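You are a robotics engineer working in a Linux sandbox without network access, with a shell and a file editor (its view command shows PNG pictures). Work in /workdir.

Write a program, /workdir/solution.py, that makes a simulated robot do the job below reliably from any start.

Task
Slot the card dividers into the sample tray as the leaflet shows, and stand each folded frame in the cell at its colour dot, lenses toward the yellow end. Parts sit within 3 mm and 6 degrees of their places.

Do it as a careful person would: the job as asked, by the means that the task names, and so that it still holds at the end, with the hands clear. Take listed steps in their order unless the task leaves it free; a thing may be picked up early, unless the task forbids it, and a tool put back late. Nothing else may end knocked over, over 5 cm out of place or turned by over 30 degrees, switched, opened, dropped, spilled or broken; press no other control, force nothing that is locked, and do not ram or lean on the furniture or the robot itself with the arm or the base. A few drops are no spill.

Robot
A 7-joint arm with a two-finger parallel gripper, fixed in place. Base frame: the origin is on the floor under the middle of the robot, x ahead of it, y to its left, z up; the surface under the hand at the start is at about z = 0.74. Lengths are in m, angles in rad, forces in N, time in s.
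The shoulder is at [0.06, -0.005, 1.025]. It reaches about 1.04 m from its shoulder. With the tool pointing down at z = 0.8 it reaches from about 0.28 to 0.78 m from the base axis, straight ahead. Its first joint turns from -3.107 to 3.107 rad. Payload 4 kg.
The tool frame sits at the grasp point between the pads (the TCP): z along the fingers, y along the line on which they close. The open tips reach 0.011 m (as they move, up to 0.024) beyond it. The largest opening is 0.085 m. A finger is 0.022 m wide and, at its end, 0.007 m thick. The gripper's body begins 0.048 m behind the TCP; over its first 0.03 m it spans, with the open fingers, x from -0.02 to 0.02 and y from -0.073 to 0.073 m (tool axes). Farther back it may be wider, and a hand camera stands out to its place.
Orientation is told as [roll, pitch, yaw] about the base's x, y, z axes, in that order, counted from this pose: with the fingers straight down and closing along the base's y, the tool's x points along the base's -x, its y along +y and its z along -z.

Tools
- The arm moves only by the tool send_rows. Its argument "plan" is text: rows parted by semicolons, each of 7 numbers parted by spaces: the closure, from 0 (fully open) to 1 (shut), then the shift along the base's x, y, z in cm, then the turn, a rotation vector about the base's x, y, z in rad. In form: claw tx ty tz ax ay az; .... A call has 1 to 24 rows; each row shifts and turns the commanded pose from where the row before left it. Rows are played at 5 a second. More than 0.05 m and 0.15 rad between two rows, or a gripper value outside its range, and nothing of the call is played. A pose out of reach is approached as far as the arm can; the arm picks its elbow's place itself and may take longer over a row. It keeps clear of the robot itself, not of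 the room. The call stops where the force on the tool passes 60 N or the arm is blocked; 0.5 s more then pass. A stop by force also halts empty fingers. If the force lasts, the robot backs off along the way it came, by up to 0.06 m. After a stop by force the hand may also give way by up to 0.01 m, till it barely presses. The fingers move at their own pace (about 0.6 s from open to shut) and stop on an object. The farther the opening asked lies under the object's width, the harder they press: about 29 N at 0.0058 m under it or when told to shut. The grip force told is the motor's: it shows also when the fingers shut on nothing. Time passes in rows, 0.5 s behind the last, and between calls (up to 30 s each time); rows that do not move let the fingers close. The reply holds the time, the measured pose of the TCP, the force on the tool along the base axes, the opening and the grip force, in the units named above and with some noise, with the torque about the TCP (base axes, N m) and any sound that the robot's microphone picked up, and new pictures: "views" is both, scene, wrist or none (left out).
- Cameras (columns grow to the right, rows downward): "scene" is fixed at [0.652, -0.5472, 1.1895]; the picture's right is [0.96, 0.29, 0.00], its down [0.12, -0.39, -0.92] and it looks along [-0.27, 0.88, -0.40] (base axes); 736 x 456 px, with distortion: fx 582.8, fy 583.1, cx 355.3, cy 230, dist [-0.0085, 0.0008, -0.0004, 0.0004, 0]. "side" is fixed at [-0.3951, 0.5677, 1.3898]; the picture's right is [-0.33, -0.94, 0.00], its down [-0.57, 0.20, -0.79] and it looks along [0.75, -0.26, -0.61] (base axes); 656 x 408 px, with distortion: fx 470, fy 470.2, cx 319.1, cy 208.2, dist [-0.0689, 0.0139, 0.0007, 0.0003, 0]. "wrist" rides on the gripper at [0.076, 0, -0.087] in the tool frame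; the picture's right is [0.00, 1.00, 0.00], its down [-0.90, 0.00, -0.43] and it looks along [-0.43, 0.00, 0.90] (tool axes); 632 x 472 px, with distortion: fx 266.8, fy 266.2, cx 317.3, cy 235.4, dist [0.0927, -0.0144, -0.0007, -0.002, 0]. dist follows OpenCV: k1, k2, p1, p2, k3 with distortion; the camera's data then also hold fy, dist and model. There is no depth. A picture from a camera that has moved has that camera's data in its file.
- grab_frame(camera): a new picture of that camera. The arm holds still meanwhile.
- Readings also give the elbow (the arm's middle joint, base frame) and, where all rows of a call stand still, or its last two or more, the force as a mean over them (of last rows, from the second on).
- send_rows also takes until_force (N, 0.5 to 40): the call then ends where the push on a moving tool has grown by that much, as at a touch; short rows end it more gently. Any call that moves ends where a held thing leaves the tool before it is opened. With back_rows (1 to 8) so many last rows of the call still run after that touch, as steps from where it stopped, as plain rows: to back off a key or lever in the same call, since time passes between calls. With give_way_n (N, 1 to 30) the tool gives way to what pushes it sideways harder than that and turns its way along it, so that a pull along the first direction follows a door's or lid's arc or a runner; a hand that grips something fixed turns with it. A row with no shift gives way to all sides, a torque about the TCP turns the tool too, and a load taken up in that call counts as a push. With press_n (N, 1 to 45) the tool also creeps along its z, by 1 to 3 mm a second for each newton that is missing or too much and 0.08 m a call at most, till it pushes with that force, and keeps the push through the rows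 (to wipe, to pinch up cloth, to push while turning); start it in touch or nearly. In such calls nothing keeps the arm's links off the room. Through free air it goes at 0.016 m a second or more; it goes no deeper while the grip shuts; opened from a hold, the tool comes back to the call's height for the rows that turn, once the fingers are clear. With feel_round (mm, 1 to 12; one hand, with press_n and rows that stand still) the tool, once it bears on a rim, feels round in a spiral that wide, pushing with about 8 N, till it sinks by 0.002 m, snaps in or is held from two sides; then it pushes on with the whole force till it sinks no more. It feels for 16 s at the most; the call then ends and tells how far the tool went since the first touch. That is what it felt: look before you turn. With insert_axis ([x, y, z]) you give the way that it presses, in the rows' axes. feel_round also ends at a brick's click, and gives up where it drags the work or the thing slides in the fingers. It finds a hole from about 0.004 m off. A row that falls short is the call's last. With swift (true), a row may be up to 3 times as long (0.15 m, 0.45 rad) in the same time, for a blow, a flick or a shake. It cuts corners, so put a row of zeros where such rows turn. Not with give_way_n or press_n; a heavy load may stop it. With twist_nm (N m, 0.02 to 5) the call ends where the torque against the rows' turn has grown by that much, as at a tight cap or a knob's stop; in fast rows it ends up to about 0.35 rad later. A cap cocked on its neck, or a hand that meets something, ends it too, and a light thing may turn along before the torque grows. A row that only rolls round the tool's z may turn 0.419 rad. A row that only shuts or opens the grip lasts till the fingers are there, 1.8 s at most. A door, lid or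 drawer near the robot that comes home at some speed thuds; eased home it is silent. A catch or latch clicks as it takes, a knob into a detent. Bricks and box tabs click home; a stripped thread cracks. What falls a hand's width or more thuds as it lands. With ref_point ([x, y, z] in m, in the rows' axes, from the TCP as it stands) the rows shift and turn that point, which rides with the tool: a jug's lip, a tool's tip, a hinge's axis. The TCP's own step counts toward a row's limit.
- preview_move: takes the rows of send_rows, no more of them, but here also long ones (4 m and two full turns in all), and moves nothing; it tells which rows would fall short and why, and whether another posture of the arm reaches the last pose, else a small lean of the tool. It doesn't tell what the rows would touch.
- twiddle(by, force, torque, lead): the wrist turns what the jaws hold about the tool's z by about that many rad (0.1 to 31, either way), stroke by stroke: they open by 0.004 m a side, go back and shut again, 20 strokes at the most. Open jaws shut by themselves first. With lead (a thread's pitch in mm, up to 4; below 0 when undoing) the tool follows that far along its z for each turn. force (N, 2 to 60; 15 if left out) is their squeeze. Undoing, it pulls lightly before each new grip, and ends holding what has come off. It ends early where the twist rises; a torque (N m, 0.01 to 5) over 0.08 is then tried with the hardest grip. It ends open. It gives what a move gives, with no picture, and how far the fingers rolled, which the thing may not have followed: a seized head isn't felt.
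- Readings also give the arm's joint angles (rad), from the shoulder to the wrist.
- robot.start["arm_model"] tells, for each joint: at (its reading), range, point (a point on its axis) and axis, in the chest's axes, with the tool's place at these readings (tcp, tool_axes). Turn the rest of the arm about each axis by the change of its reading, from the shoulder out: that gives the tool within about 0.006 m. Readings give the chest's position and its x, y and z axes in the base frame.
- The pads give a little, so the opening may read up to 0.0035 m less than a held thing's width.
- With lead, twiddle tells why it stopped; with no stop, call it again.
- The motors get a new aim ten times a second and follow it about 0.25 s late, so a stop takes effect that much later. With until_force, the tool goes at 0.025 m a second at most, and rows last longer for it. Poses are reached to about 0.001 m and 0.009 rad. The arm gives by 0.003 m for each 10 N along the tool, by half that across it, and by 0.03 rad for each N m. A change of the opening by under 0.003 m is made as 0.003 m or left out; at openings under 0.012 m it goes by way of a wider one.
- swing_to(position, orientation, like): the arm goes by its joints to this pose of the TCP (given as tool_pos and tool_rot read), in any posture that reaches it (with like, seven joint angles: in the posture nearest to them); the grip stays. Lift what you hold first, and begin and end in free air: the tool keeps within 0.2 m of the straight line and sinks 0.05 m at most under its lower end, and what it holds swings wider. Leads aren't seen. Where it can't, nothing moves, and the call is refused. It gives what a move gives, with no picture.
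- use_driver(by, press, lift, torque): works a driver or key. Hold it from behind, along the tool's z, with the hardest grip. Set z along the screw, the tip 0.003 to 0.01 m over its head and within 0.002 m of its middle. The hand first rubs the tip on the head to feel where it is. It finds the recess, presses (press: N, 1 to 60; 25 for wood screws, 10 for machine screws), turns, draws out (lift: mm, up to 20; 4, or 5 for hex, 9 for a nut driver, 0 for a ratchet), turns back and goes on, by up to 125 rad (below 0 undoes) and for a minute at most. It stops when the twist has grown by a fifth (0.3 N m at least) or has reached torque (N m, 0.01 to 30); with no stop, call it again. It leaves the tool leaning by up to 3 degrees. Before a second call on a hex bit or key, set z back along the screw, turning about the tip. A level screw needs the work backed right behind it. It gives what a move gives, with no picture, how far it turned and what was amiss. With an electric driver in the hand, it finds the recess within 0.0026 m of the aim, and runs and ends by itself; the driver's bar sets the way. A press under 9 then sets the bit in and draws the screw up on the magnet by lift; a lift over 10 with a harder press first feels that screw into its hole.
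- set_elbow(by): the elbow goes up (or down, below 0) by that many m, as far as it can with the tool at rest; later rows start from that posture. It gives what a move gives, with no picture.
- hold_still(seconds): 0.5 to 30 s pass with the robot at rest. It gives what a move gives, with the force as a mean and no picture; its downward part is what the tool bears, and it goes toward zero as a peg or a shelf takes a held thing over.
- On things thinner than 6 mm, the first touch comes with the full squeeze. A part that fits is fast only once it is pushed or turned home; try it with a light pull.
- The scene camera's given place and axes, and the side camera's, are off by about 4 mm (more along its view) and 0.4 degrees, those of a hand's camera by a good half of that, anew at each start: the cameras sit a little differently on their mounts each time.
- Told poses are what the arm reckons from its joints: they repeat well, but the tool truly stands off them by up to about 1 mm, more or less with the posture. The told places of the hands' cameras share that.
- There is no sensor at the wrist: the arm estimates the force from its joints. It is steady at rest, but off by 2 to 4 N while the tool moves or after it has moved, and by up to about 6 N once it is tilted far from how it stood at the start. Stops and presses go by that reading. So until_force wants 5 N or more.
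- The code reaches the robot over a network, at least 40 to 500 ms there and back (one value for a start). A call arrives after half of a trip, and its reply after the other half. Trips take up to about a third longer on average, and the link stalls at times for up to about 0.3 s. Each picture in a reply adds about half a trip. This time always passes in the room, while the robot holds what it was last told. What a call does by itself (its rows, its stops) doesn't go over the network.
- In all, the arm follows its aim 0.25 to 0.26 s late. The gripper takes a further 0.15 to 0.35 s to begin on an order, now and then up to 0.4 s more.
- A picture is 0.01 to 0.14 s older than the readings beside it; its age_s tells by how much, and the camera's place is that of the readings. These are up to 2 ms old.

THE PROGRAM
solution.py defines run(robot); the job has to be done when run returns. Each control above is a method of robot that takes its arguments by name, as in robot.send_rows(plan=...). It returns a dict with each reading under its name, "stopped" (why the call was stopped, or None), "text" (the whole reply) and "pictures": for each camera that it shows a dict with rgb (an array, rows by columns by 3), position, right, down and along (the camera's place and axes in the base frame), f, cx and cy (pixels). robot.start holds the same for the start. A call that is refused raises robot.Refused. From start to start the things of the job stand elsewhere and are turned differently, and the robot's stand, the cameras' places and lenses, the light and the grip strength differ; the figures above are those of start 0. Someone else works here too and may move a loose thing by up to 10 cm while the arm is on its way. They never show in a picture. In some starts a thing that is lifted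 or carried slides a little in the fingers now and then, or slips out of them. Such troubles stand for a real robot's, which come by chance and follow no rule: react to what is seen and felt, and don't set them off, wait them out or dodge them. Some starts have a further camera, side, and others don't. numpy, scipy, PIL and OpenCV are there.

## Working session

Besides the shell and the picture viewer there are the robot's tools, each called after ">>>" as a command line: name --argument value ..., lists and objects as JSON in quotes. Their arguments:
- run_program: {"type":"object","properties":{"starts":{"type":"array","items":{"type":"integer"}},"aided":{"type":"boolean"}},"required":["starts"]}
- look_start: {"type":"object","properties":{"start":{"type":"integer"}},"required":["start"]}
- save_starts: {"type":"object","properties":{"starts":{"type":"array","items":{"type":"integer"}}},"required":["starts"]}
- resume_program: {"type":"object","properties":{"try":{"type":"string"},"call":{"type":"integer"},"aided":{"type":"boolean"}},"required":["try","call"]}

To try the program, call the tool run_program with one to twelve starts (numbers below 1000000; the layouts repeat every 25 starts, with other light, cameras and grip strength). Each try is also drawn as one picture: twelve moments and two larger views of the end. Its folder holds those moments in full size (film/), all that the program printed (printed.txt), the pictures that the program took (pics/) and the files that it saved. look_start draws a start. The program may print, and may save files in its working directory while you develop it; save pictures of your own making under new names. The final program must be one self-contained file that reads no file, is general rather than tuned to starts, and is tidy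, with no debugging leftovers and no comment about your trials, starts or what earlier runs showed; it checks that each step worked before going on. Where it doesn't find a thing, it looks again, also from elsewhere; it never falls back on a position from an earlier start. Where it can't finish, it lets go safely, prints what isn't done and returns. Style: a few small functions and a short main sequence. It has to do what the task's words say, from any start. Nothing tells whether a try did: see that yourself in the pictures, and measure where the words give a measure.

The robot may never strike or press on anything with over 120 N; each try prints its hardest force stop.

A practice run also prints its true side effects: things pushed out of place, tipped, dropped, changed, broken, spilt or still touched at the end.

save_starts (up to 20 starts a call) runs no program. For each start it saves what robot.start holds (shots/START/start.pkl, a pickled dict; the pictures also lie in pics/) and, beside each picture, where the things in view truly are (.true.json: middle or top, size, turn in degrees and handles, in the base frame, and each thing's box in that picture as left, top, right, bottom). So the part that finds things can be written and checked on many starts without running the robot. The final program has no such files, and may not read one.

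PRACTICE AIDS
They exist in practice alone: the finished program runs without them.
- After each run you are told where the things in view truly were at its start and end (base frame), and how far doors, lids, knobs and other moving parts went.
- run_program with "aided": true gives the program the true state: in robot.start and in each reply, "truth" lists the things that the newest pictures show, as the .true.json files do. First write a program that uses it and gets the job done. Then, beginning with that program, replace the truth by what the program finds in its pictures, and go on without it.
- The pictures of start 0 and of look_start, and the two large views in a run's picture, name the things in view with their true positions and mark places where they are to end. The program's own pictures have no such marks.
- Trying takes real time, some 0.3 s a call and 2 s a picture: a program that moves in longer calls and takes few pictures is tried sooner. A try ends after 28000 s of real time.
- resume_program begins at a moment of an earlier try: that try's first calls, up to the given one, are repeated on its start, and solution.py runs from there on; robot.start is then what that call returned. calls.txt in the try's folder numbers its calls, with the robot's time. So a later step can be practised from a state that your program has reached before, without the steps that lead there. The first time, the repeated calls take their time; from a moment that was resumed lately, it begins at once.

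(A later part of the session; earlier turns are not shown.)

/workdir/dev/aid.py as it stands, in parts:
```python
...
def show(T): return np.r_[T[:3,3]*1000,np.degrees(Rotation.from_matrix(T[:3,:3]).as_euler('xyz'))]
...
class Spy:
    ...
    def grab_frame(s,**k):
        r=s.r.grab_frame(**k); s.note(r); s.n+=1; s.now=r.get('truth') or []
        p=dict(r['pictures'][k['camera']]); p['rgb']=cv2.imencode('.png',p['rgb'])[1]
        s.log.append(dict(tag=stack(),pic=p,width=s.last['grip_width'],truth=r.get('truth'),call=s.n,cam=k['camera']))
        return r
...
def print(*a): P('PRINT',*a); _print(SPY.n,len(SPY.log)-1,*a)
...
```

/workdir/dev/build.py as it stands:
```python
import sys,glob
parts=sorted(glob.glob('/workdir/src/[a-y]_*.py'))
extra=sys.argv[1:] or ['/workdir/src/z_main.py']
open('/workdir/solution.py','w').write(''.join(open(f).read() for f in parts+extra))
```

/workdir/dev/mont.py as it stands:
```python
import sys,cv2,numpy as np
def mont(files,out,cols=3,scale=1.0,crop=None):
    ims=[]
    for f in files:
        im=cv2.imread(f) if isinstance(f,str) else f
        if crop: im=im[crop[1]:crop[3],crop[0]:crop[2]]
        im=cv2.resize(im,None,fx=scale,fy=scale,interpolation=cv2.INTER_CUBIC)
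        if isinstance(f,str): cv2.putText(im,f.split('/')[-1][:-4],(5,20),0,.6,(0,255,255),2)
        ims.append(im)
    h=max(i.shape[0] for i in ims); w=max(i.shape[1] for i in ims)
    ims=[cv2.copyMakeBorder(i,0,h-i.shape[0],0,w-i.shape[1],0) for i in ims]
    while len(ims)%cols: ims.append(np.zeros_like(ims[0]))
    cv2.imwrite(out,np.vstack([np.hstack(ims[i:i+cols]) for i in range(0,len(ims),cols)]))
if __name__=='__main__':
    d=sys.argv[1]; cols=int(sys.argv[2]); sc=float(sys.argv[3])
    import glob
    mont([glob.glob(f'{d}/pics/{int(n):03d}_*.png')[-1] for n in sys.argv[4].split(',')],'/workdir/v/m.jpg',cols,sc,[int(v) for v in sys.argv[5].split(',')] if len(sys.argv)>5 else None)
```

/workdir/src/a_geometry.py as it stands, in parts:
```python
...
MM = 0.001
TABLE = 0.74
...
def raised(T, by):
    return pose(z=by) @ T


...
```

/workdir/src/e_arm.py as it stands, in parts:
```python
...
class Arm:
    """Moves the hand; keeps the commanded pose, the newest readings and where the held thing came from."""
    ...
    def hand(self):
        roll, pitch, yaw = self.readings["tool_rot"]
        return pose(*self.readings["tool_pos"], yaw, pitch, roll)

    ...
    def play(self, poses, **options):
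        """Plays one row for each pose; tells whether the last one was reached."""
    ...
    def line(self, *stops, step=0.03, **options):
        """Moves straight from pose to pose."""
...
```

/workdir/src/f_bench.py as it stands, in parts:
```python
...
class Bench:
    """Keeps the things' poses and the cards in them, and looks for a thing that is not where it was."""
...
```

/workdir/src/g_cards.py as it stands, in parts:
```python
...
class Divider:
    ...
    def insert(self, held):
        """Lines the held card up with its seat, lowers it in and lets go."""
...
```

>>> resume_program --try "013_start15" --call 327 --aided true

```text
start 15: the program ran to its end; ended at 1129 s after 269 calls; force stops 0; side effects: none; picture: runs/017_start15/film.png
truly, at the start (base frame, m): sample tray middle [0.459, 0.345, 0.75], turned -46.0 degrees; long card divider middle [0.269, 0.252, 0.758], turned -49.0 degrees; long card divider middle [0.298, 0.277, 0.758], turned -49.0 degrees; short card divider middle [0.223, 0.667, 0.758], turned 26.0 degrees; short card divider middle [0.239, 0.635, 0.758], turned 26.0 degrees; short card divider middle [0.255, 0.602, 0.758], turned 26.0 degrees; short card divider middle [0.27, 0.57, 0.758], turned 26.0 degrees; short card divider middle [0.286, 0.537, 0.758], turned 26.0 degrees; sample frame middle [0.621, 0.241, 0.761], turned 40.0 degrees; sample frame middle [0.517, 0.117, 0.761], turned -147.0 degrees; sample frame middle [0.808, 0.116, 0.761], turned 90.0 degrees; sample frame middle [0.667, 0.003, 0.761], turned -73.0 degrees; sample frame middle [0.688, 0.357, 0.761], turned 104.0 degrees; sample frame middle [0.576, 0.064, 0.761], turned -142.0 degrees; steel test ball middle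 [0.146, 0.425, 0.752], turned -77.0 degrees; odds tin middle [0.146, 0.425, 0.749], turned -77.0 degrees
truly, at the end (base frame, m): sample tray middle [0.459, 0.344, 0.75], turned -46.0 degrees; long card divider middle [0.519, 0.399, 0.758], turned 134.0 degrees; long card divider middle [0.413, 0.295, 0.758], turned 134.0 degrees; short card divider middle [0.536, 0.276, 0.758], turned 44.0 degrees; short card divider middle [0.501, 0.312, 0.758], turned 45.0 degrees; short card divider middle [0.466, 0.347, 0.758], turned 44.0 degrees; short card divider middle [0.432, 0.382, 0.758], turned 44.0 degrees; short card divider middle [0.397, 0.418, 0.758], turned 44.0 degrees; sample frame middle [0.64, 0.218, 0.747], turned 41.0 degrees; sample frame middle [0.411, 0.405, 0.765], turned -135.0 degrees; sample frame middle [0.249, 0.602, 0.76], turned -103.0 degrees; sample frame middle [0.593, -0.049, 0.747], turned -17.0 degrees; sample frame middle [0.705, 0.36, 0.747], turned 96.0 degrees; sample frame middle [0.556, 0.1, 0.747], turned -168.0 degrees; left temple middle [0.64, 0.213, 0.762], turned to 8.0 degrees (shut 8.0, open 90.0); right temple middle [0.646, 0.217, 0.752], turned to -0.0 degrees (shut 0.0, open 90.0)
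truly, parts that move: left temple turns from 8 (shut) to 90 (open) degrees: 8 at the start, 8 to 19.8 on the way, 8 at the end; right temple turns from 0 (shut) to 90 (open) degrees: -0 at the start, -0 to 1.2 on the way, -0 at the end; left temple turns from 8 (shut) to 90 (open) degrees: 8.1 at the start, 8.1 to 8.1 on the way, 8.1 at the end; left temple turns from 8 (shut) to 90 (open) degrees: 8 at the start, 8 to 8 on the way, 8 at the end; left temple turns from 8 (shut) to 90 (open) degrees: 8 at the start, 8 to 8 on the way, 8 at the end; left temple turns from 8 (shut) to 90 (open) degrees: 8 at the start, 8 to 8 on the way, 8 at the end; left temple turns from 8 (shut) to 90 (open) degrees: 8 at the start, 8 to 8 on the way, 8 at the end; left temple turns from 8 (shut) to 90 (open) degrees: 8 at the start, 8 to 8 on the way, 8 at the end
22 8 SEARCH get_ready/locate 8 ['black', 'blue', 'pink', 'brown']
28 11 SEARCH get_ready 8 ['black', 'blue', 'pink', 'brown']
40 14 STAGE black frame
45 15 TROUBLE stage/carry/set_down/touch something was in the way
54 16 black (None, 'something was in the way') (False, None)
75 20 red (None, None) (np.True_, None)
88 22 STAGE brown frame
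108 25 STAGE brown frame
114 26 TROUBLE stage/carry/set_down/touch something was in the way
123 27 brown (None, 'something was in the way') (False, None)
135 29 STAGE blue frame
141 30 TROUBLE stage/carry/visit/locate/survey it slipped out of the fingers
145 31 blue (None, 'it slipped out of the fingers') (False, None)
156 33 STAGE pink frame
173 41 SEARCH stage/locate 4 ['pink']
179 42 TROUBLE stage/carry/set_down/touch something was in the way
187 43 pink (None, 'something was in the way') (False, None)
205 51 SEARCH take/locate 6 ['black', 'blue', 'pink']
224 59 SEARCH take/locate 7 ['black', 'blue', 'pink', 'green']
235 61 STAGE green frame
257 70 SEARCH stage/carry/visit/locate 5 ['black', 'blue']
259 70 TROUBLE stage/carry/visit/travel the arm did not get there
269 71 green (None, 'the arm did not get there') (False, None)
TILTED sample frame [0.64, 0.218, 0.747] 41.0 90 [0.74, 0.753]
TILTED sample frame [0.249, 0.602, 0.76] -103.0 90 [0.753, 0.766]
TILTED sample frame [0.593, -0.049, 0.747] -17.0 90 [0.74, 0.753]
TILTED sample frame [0.705, 0.36, 0.747] 96.0 90 [0.74, 0.753]
TILTED sample frame [0.556, 0.1, 0.747] -168.0 90 [0.74, 0.753]
again [] dots True pics 72 calls 269 time 1128.3
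```

```bash
cd /workdir; grep -v "SPOT\| tray " runs/017_start15/log.txt | cut -c1-230 | head -90
```

```text
22 8 PRINT SEARCH get_ready/locate 8 ['black', 'blue', 'pink', 'brown']
28 11 PRINT SEARCH get_ready 8 ['black', 'blue', 'pink', 'brown']
30 12 MOVE black frame
32 13 take/visit black 0.82 0.78 149 d [-0.03  0.17  1.37 -0.97  0.76 -0.07] true -1.5 -0.2 -1.0 yaw 0.1 tilt 90
37 13 take/pinch/touch z 20.4 F [1.6, -0.8, -0.6] w 62.9 None 
38 13 take/pinch/grip/open_to z 21.2 F [0.2, -0.4, 1.1] w 60.3 None 
40 14 take/in_hand black 0.70 0.46 119 d [-0.47  0.42 -0.21 -1.43 -0.93  1.91] true -0.4 -0.9 -0.8 yaw -1.8 tilt 90
40 14 PRINT STAGE black frame
43 15 stage/carry/visit shold 0.68 0.72 36 d [ 1.29  1.17 -0.    0.   -0.   -0.14] 
43 15 stage/carry/visit shold 0.68 0.72 36 d [ 1.31  1.16 -0.    0.   -0.   -0.15] 
43 15 stage/carry/in_hand black 0.76 0.54 127 d [ 0.12  0.28  0.18  0.59  0.44 -0.41] true 0.6 -0.6 -1.1 yaw -0.8 tilt 2
45 15 stage/carry/set_down/touch/feel z 35.9 F [-0.7, -0.4, 2.7] w 60.1 stopped in row 8: the force on the tool changed by as much as was asked; the commanded pose now lies on the ro 
45 15 PRINT TROUBLE stage/carry/set_down/touch something was in the way
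54 16 is_home/is_home black 0.11 0.21 44 d [-9.01  6.18 -0.03  0.   -0.    5.54] true -127.3 281.8 2.6 yaw 45.0 tilt 90
54 16 HOME black frame False
54 16 PRINT black (None, 'something was in the way') (False, None)
54 16 MOVE red frame
56 17 take/visit red 0.97 0.82 388 d [-0.22 -0.43  0.75  0.02  0.01 -0.07] true 1.0 -0.6 -0.7 yaw 0.3 tilt 0
62 17 take/pinch/touch z 47.9 F [1.8, 0.4, -3.3] w 33.6 None 
63 17 take/pinch/grip/open_to z 47.8 F [1.6, 0.2, -3.0] w 23.9 None 
65 18 take/in_hand red 0.96 0.83 345 d [ 0.8  -0.34  0.41  0.44 -0.75  1.56] true 1.1 0.2 -0.4 yaw -0.3 tilt 1
67 19 carry/in_hand red 0.87 0.75 313 d [ 0.19  0.06 -0.35 -0.05 -0.31  0.71] true 1.2 1.1 -2.0 yaw -0.3 tilt 1
71 19 carry/set_down/touch z 52.3 F [-0.3, -0.6, 2.4] w 23.9 None 
75 20 is_home/is_home red 0.85 0.56 400 d [-1.2   1.18  0.52 -0.04  0.    0.12] true 0.7 -0.3 -0.5 yaw 0.3 tilt 0
75 20 HOME red frame True
75 20 PRINT red (None, None) (np.True_, None)
75 20 MOVE brown frame
78 21 take/visit brown 0.76 0.72 290 d [-0.42  0.56 -0.84  0.11 -0.   -0.16] true -0.0 -0.6 -0.9 yaw 0.2 tilt 90
85 21 take/pinch/touch z 33.1 F [0.9, 0.9, -1.3] w 15.5 None 
86 21 take/pinch/grip/open_to z 37.5 F [0.9, 0.6, 2.8] w 6.4 None 
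88 22 take/in_hand brown 0.68 0.70 180 d [  0.53  -0.1    3.66 -12.63  -0.19  -0.17] true -0.6 -12.7 17.3 yaw -0.0 tilt 77
88 22 take/in_hand brown 0.68 0.68 180 d [ 0.51  3.14  3.28 -6.2  -0.16 -0.24] true -0.6 -12.7 17.3 yaw -0.0 tilt 77
88 22 take/in_hand brown 0.68 0.70 180 d [ 0.5   6.4   3.25  0.26 -0.12 -0.25] true -0.6 -12.7 17.3 yaw -0.0 tilt 77
88 22 PRINT STAGE brown frame
91 23 stage/carry/visit shold 0.96 1.00 114 d [-1.17 -0.85  0.67  0.1   0.06  0.13] 
91 23 stage/carry/visit shold 0.96 1.00 114 d [-1.17 -0.85  0.67  0.1   0.06  0.13] 
91 23 stage/carry/in_hand brown 0.65 0.62 173 d [-0.55 -0.17  0.14 -0.72  0.07 -0.29] true 0.9 -1.8 -0.4 yaw 0.9 tilt 90
95 23 stage/carry/set_down/touch z 46.3 F [-0.2, 0.2, 2.0] w 6.0 None 
99 24 take/visit brown 0.66 0.61 287 d [ 0.16  0.97 -0.59 -0.59  0.22 -0.1 ] true 0.9 -1.0 -0.9 yaw 0.1 tilt 90
105 24 take/pinch/touch z 33.2 F [0.1, 1.1, -2.2] w 63.6 None 
106 24 take/pinch/grip/open_to z 35.2 F [1.0, 1.8, 1.9] w 56.4 None 
108 25 take/in_hand brown 0.55 0.61 199 d [-1.8   2.15  7.2  -0.04  4.95 -1.92] true 0.9 -10.4 20.4 yaw 1.6 tilt 91
108 25 PRINT STAGE brown frame
111 26 stage/carry/visit shold 0.79 0.77 52 d [ 0.06  2.38 -0.   -0.01  0.01 -0.  ] 
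111 26 stage/carry/visit shold 0.79 0.77 52 d [ 0.09  2.38 -0.   -0.01  0.01 -0.  ] 
111 26 stage/carry/in_hand brown 0.56 0.59 204 d [-0.1  -0.06  0.08  0.12 -0.2   0.15] true 0.5 -0.9 -0.7 yaw -0.5 tilt 0
114 26 stage/carry/set_down/touch/feel z 37.6 F [0.7, -1.0, 1.2] w 56.0 stopped in row 8: the force on the tool changed by as much as was asked; the commanded pose now lies on the ro 
114 26 PRINT TROUBLE stage/carry/set_down/touch something was in the way
123 27 is_home/is_home brown 0.10 0.21 33 d [-5.8  -2.01 -0.06 -0.   -0.    0.02] true 5.8 -47.0 0.1 yaw 0.5 tilt 0
123 27 HOME brown frame False
123 27 PRINT brown (None, 'something was in the way') (False, None)
123 27 MOVE blue frame
125 28 take/visit blue 0.64 0.70 289 d [-0.13  0.54  0.46 -0.67  0.13  0.26] true -1.4 -0.6 1.0 yaw -0.3 tilt 90
132 28 take/pinch/touch z 20.3 F [0.3, 1.7, 1.7] w 63.1 None 
133 28 take/pinch/grip/open_to z 21.5 F [1.1, 0.2, 3.4] w 59.6 None 
135 29 take/in_hand blue 0.62 0.69 220 d [ 0.19  1.06  0.26 -0.57  0.09  0.02] true -0.8 -1.5 0.8 yaw -0.1 tilt 90
135 29 PRINT STAGE blue frame
138 30 stage/carry/visit shold 0.46 0.63 25 d [ 0.92 -1.3   0.   -0.    0.   -0.03] 
138 30 stage/carry/visit shold 0.43 0.59 23 d [ 0.94 -1.28  0.   -0.    0.   -0.07] 
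141 30 stage/carry/visit/locate/survey z 339.4 F [0.9, -1.2, -2.0] w 0.0 stopped in row 21: the held thing left the tool; the commanded pose is now the measured one 
141 30 PRINT TROUBLE stage/carry/visit/locate/survey it slipped out of the fingers
145 31 is_home/is_home blue 0.10 0.02 44 d [-0.03 -8.62 -0.07  0.    0.    0.75] true -1.4 -89.9 0.1 yaw -0.2 tilt 0
145 31 HOME blue frame False
145 31 PRINT blue (None, 'it slipped out of the fingers') (False, None)
145 31 MOVE pink frame
148 32 take/visit pink 0.57 0.64 200 d [-1.42  0.6  -1.46 -0.08  0.85 -0.04] true -0.1 -0.6 -0.0 yaw 0.0 tilt 90
153 32 take/pinch/touch z 33.0 F [2.2, 0.9, -0.6] w 16.0 None 
154 32 take/pinch/grip/open_to z 34.9 F [3.3, 1.9, 1.7] w 6.4 None 
156 33 take/in_hand pink 0.61 0.54 162 d [-0.15  0.12  0.38 -3.43 -0.08 -0.1 ] true -0.0 -9.1 19.7 yaw -0.3 tilt 85
156 33 take/in_hand pink 0.60 0.53 160 d [-0.17  1.24  0.12 -1.6   0.01 -0.24] true -0.0 -9.0 19.7 yaw -0.2 tilt 85
156 33 take/in_hand pink 0.61 0.54 162 d [-0.18  2.72 -0.03  1.1   0.02 -0.26] true -0.0 -9.0 19.7 yaw -0.2 tilt 85
156 33 PRINT STAGE pink frame
173 41 PRINT SEARCH stage/locate 4 ['pink']
175 42 stage/carry/visit shold 1.00 1.00 119 d [-0.56  0.32  0.98 -0.07 -0.05  0.04] 
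175 42 stage/carry/visit shold 1.00 1.00 119 d [-0.56  0.32  0.97 -0.06 -0.05  0.04] 
175 42 stage/carry/in_hand pink 0.49 0.39 124 d [ 4.47 -8.98 -0.06  3.67  0.73 15.72] true -10.5 -29.3 23.9 yaw -15.9 tilt 88
179 42 stage/carry/set_down/touch/feel z 87.0 F [1.0, -0.5, -1.2] w 6.0 stopped in row 4: the force on the tool changed by as much as was asked; the commanded pose now lies on the ro 
179 42 PRINT TROUBLE stage/carry/set_down/touch something was in the way
187 43 is_home/is_home pink 0.09 0.15 40 d [ 2.13  1.57  0.18  0.   -0.01 -5.14] true -46.9 119.1 2.4 yaw 1.7 tilt 90
187 43 HOME pink frame False
187 43 PRINT pink (None, 'something was in the way') (False, None)
187 43 MOVE green frame
205 51 PRINT SEARCH take/locate 6 ['black', 'blue', 'pink']
224 59 PRINT SEARCH take/locate 7 ['black', 'blue', 'pink', 'green']
227 60 take/visit green 0.66 0.63 284 d [-0.04  1.46  1.64 -0.69  0.15 -0.17] true 1.1 -1.4 -1.3 yaw 0.2 tilt 90
232 60 take/pinch/touch z 20.5 F [2.0, -0.1, -1.3] w 63.1 None 
233 60 take/pinch/grip/open_to z 21.5 F [5.2, 1.1, 0.5] w 59.6 None 
235 61 take/in_hand green 0.47 0.40 152 d [ 1.57  1.63 -1.58  1.66 -1.22 -1.3 ] true 0.8 -9.6 21.7 yaw 1.1 tilt 90
235 61 PRINT STAGE green frame
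238 62 stage/carry/visit shold 0.41 0.29 22 d [-0.82 -1.6  -0.    0.   -0.    0.01] 
```

```bash
cd /workdir; sed -n '1,3p;368,376p' runs/017_start15/calls.txt; cat > dev/x_low.py <<'E'

def _run(robot):
    arm = Arm(robot); bench = Bench(arm); arm.claw = 1.0
    print(show(arm.hand))
    arm.line(raised(arm.aim, TABLE + 0.041 - arm.hand[2, 3]), step=0.005)
    for k in range(14):
        arm.play([raised(arm.aim, -MM)] * 4)
        r = arm.readings; R = arm.hand[:3, :3]
        print(show(arm.hand)[2:5], r['contact_force'], np.array(r['torque']) @ R * 1000)
        if r['contact_force'][2] > 16: break
    for c in ('scene', 'side'):
        try: robot.grab_frame(camera=c)
        except robot.Refused: pass
E
python3 dev/build.py src/z_main.py dev/aid.py dev/x_low.py
```

```text
1 1.0 s send_rows
2 2.3 s swing_to
3 3.8 s send_rows
368 627.6 s send_rows
369 629.7 s send_rows
370 629.8 s grab_frame
371 630.9 s send_rows
372 633.5 s send_rows
373 639.3 s send_rows
374 641.5 s send_rows
375 644.7 s send_rows
376 645.9 s send_rows
```

>>> resume_program --try "017_start15" --call 371 --aided true

```text
start 15: the program ran to its end; ended at 653 s after 17 calls; force stops 0; side effects: wj short rest is still touched; picture: runs/018_start15/film.png
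truly, at the start (base frame, m): sample tray middle [0.459, 0.345, 0.75], turned -46.0 degrees; long card divider middle [0.269, 0.252, 0.758], turned -49.0 degrees; long card divider middle [0.298, 0.277, 0.758], turned -49.0 degrees; short card divider middle [0.223, 0.667, 0.758], turned 26.0 degrees; short card divider middle [0.239, 0.635, 0.758], turned 26.0 degrees; short card divider middle [0.255, 0.602, 0.758], turned 26.0 degrees; short card divider middle [0.27, 0.57, 0.758], turned 26.0 degrees; short card divider middle [0.286, 0.537, 0.758], turned 26.0 degrees; sample frame middle [0.621, 0.241, 0.761], turned 40.0 degrees; sample frame middle [0.517, 0.117, 0.761], turned -147.0 degrees; sample frame middle [0.808, 0.116, 0.761], turned 90.0 degrees; sample frame middle [0.667, 0.003, 0.761], turned -73.0 degrees; sample frame middle [0.688, 0.357, 0.761], turned 104.0 degrees; sample frame middle [0.576, 0.064, 0.761], turned -142.0 degrees; steel test ball middle [0.146, 0.425, 0.752], turned -77.0 degrees; odds tin middle [0.146, 0.425, 0.749], turned -77.0 degrees
truly, at the end (base frame, m): sample tray middle [0.459, 0.344, 0.75], turned -46.0 degrees; long card divider middle [0.52, 0.398, 0.758], turned 134.0 degrees; long card divider middle [0.414, 0.294, 0.758], turned 134.0 degrees; short card divider middle [0.536, 0.275, 0.758], turned 44.0 degrees; short card divider middle [0.502, 0.311, 0.758], turned 44.0 degrees; short card divider middle [0.467, 0.346, 0.758], turned 44.0 degrees; short card divider middle [0.432, 0.381, 0.758], turned 44.0 degrees; short card divider middle [0.398, 0.417, 0.758], turned 44.0 degrees; sample frame middle [0.643, 0.216, 0.747], turned 40.0 degrees; sample frame middle [0.521, 0.115, 0.761], turned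 -136.0 degrees; sample frame middle [0.829, 0.11, 0.747], turned 100.0 degrees; sample frame middle [0.64, 0.007, 0.747], turned -47.0 degrees; sample frame middle [0.705, 0.361, 0.747], turned 95.0 degrees; sample frame middle [0.563, 0.087, 0.747], turned -143.0 degrees; short divider holder middle [0.256, 0.6, 0.746], turned -64.0 degrees; steel test ball middle [0.146, 0.425, 0.752], turned -77.0 degrees
truly, parts that move: left temple turns from 8 (shut) to 90 (open) degrees: 8 at the start, 8 to 8.1 on the way, 8 at the end; right temple turns from 0 (shut) to 90 (open) degrees: -0 at the start, -0 to -0 on the way, -0 at the end; left temple turns from 8 (shut) to 90 (open) degrees: 8.1 at the start, 8.1 to 8.1 on the way, 8.1 at the end; left temple turns from 8 (shut) to 90 (open) degrees: 8 at the start, 8 to 8 on the way, 8 at the end; left temple turns from 8 (shut) to 90 (open) degrees: 8 at the start, 8 to 8 on the way, 8 at the end
0 -1 [ 279.1   572.9   803.2     3.44   71.62 -113.39]
2 -1 [779.4    3.5   71.51] [-1.5, 0.6, -0.7] [ 223.1    52.75 -187.73]
3 -1 [778.5    3.5   71.51] [-1.3, 0.5, -0.8] [ 167.69   26.62 -225.77]
4 -1 [777.6    3.5   71.51] [-1.3, 1.0, -0.7] [ 231.27    3.14 -223.39]
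5 -1 [777.     3.32  71.39] [-1.1, 1.8, 0.3] [ 254.6   -73.45 -274.2 ]
6 -1 [776.6    3.09  71.22] [-1.0, 2.0, 2.2] [ 203.27 -233.23 -290.84]
7 -1 [776.     2.92  70.87] [-1.4, 1.4, 3.1] [ 200.9  -340.35 -258.26]
8 -1 [775.8    2.81  70.82] [-1.4, 1.4, 4.3] [ 218.58 -443.17 -293.81]
9 -1 [775.6    2.69  70.7 ] [-1.5, 1.3, 5.4] [ 206.69 -599.57 -289.65]
10 -1 [775.5    2.58  70.47] [-1.4, 1.0, 7.0] [ 176.27 -724.37 -308.42]
11 -1 [775.4    2.52  70.47] [-1.6, 1.0, 7.2] [ 178.97 -777.87 -329.08]
12 -1 [775.1    2.41  70.3 ] [-1.3, 0.8, 8.5] [ 138.06 -893.57 -348.52]
13 -1 [774.6    2.29  70.07] [-1.2, 0.7, 10.0] [   69.39 -1071.66  -323.47]
14 -1 [774.7    2.29  70.19] [-0.1, 1.5, 10.4] [   58.95 -1062.29  -325.2 ]
15 -1 [774.4    2.18  70.02] [-0.1, 1.4, 11.1] [   67.05 -1106.78  -329.75]
TILTED sample frame [0.643, 0.216, 0.747] 40.0 90 [0.74, 0.753]
TILTED sample frame [0.829, 0.11, 0.747] 100.0 90 [0.74, 0.753]
TILTED sample frame [0.64, 0.007, 0.747] -47.0 90 [0.74, 0.753]
TILTED sample frame [0.705, 0.361, 0.747] 95.0 90 [0.74, 0.753]
TILTED sample frame [0.563, 0.087, 0.747] -143.0 90 [0.74, 0.753]
again [] dots False pics 2 calls 17 time 652.5
```

```bash
cd /workdir; ls runs/018_start15/pics runs/018_start15/film; python3 - <<'E'
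import cv2,glob,sys
sys.path.insert(0,'dev')
from mont import mont
f=sorted(glob.glob('runs/018_start15/pics/*s[ci]*.png'))[-2:]; print(f)
mont([cv2.resize(cv2.imread(x),None,fx=2,fy=2,interpolation=cv2.INTER_CUBIC) for x in f],'v/m.jpg',1)
E
```

```text
runs/018_start15/film:
00_518s.png
01_547s.png
02_547s.png
03_577s.png
04_577s.png
05_612s.png
06_612s.png
07_644s.png
08_644s.png
09_653s.png
10_653s.png
11_653s.png

runs/018_start15/pics:
436_scene.json
436_scene.png
437_side.json
437_side.png
['runs/018_start15/pics/436_scene.png', 'runs/018_start15/pics/437_side.png']
```

View /workdir/v/m.jpg

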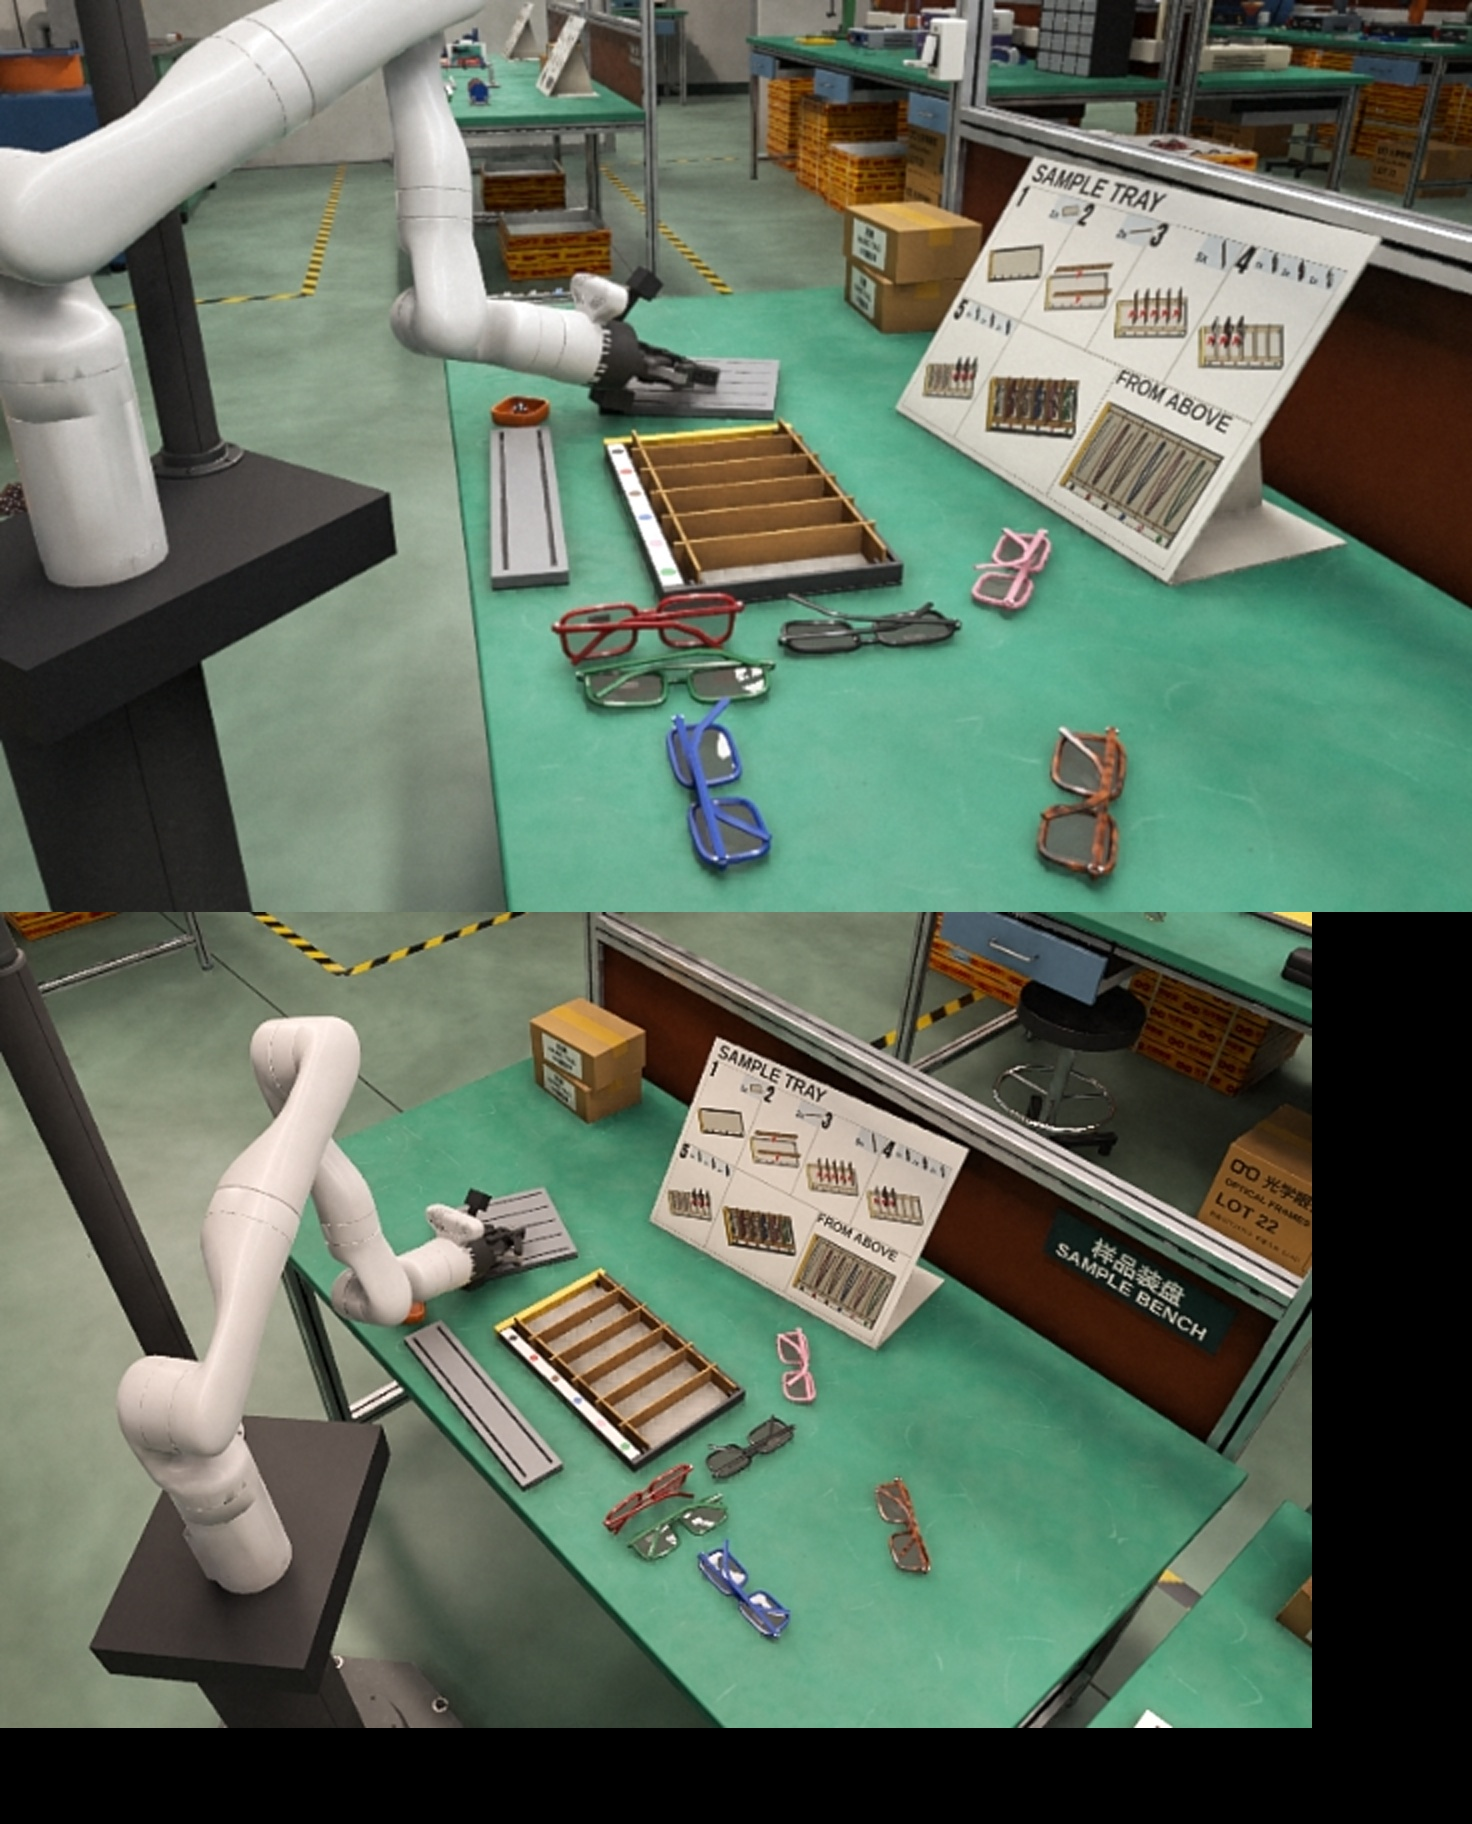

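```bash
cd /workdir; python3 - <<'E'
import re,glob
for r in sorted(glob.glob('runs/01[12]_*')):
    out=[]
    for l in open(r+'/log.txt'):
        m=re.search(r'^(\d+) \d+ (\S*(?:in_hand|insert)) (\w+) ([\d.]+) .*? d \[([^\]]*)\]',l)
        if m and m[3]!='tray':
            d=[float(x) for x in m[5].split()]
            if max(abs(d[0]),abs(d[2]))>2.2 or abs(d[4])>2.5: out.append('%s %s %s %s x%.1f z%.1f p%.1f'%(m[1],m[2][:5],m[3],m[4],d[0],d[2],d[4]))
        if 'left the tool' in l: out.append('OUT@'+l.split()[0])
    print(r[5:],out)
E
```

```text
011_start10 []
011_start11 []
011_start12 []
011_start13 []
011_start14 ['OUT@58']
011_start19 []
011_start4 []
011_start5 []
011_start6 ['OUT@195']
011_start7 ['OUT@240']
011_start8 []
011_start9 ['OUT@36']
012_start15 ['129 inser scard 0.93 x2.9 z0.2 p0.0', '192 inser scard 0.76 x3.0 z0.1 p0.0', '266 take/ brown 0.51 x-6.0 z8.9 p3.5']
012_start16 []
012_start19 ['227 take/ brown 0.69 x2.2 z-2.2 p-7.0', '227 take/ brown 0.48 x-4.2 z-3.1 p-2.2', '227 take/ brown 0.82 x-1.1 z2.5 p-5.0', '284 take/ pink 0.90 x-1.3 z0.9 p-4.0']
012_start21 ['345 take/ green 0.96 x-2.7 z1.9 p0.3']
```

View /workdir/runs/018_start15/film.png

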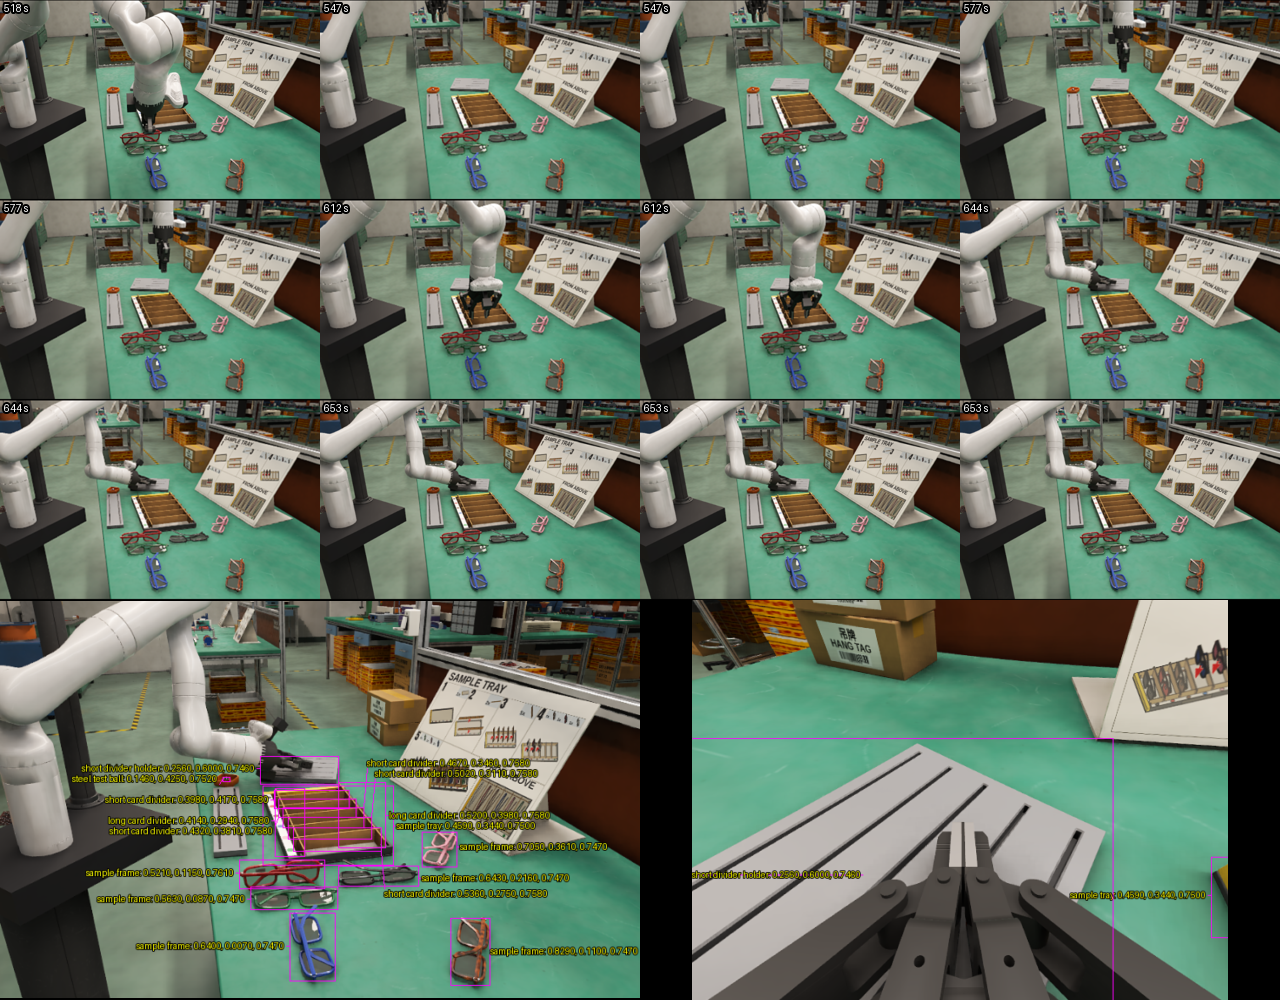

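```bash
cd /workdir; grep -m3 "scard\|in_hand" runs/011_start14/log.txt | cut -c1-200; python3 - <<'E'
import re,glob
for r in sorted(glob.glob('runs/01[012]_*')):
    out=[];n=0
    try: L=open(r+'/log.txt').readlines()
    except: continue
    for l in L:
        m=re.search(r' d \[([^\]]*)\]',l); w=l.split()
        if m and len(w)>4 and re.search('in_hand|insert|carry|lower',w[2]) and w[3] not in('tray','shold','lhold'):
            d=[float(x) for x in m[1].split()]; n+=1
            if max(abs(d[0]),abs(d[2]))>2.2 or abs(d[4])>2.5: out.append('%s %s %s x%.1f z%.1f p%.1f'%(w[0],w[3],w[4],d[0],d[2],d[4]))
        if 'left the tool' in l: out.append('OUT@'+l.split()[0])
    print(r[5:],n,out)
E
```

```text
67 22 take_card scard 0.98 1.00 174 d [ 0.05  0.15  0.13 -0.   -0.01  0.03] true 0.4 -0.0 -0.1 yaw -0.2 tilt 0
70 22 INSERT scard [-99.4   0. ]
72 23 insert_card/insert_card scard 0.88 0.00 107 d [-0.05 -0.59  0.13  0.01  0.02 -0.25] true -0.4 0.3 -0.3 yaw -0.3 tilt 0
010_start1 14 []
010_start19 4 []
010_start2 14 []
010_start20 12 ['OUT@139']
010_start3 14 []
010_start6 0 []
011_start10 16 []
011_start11 16 []
011_start12 14 []
011_start13 14 []
011_start14 12 ['OUT@58']
011_start19 14 []
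011_start4 14 []
011_start5 14 []
011_start6 18 ['137 scard 0.90 x2.6 z0.2 p0.0', 'OUT@195']
011_start7 14 ['OUT@240']
011_start8 16 []
011_start9 12 ['OUT@36']
012_start15 34 ['129 scard 0.93 x2.9 z0.2 p0.0', '192 scard 0.76 x3.0 z0.1 p0.0', '266 brown 0.51 x-6.0 z8.9 p3.5']
012_start16 26 []
012_start19 34 ['227 brown 0.69 x2.2 z-2.2 p-7.0', '227 brown 0.48 x-4.2 z-3.1 p-2.2', '227 brown 0.82 x-1.1 z2.5 p-5.0', '284 pink 0.90 x-1.3 z0.9 p-4.0']
012_start21 30 ['345 green 0.96 x-2.7 z1.9 p0.3']
```

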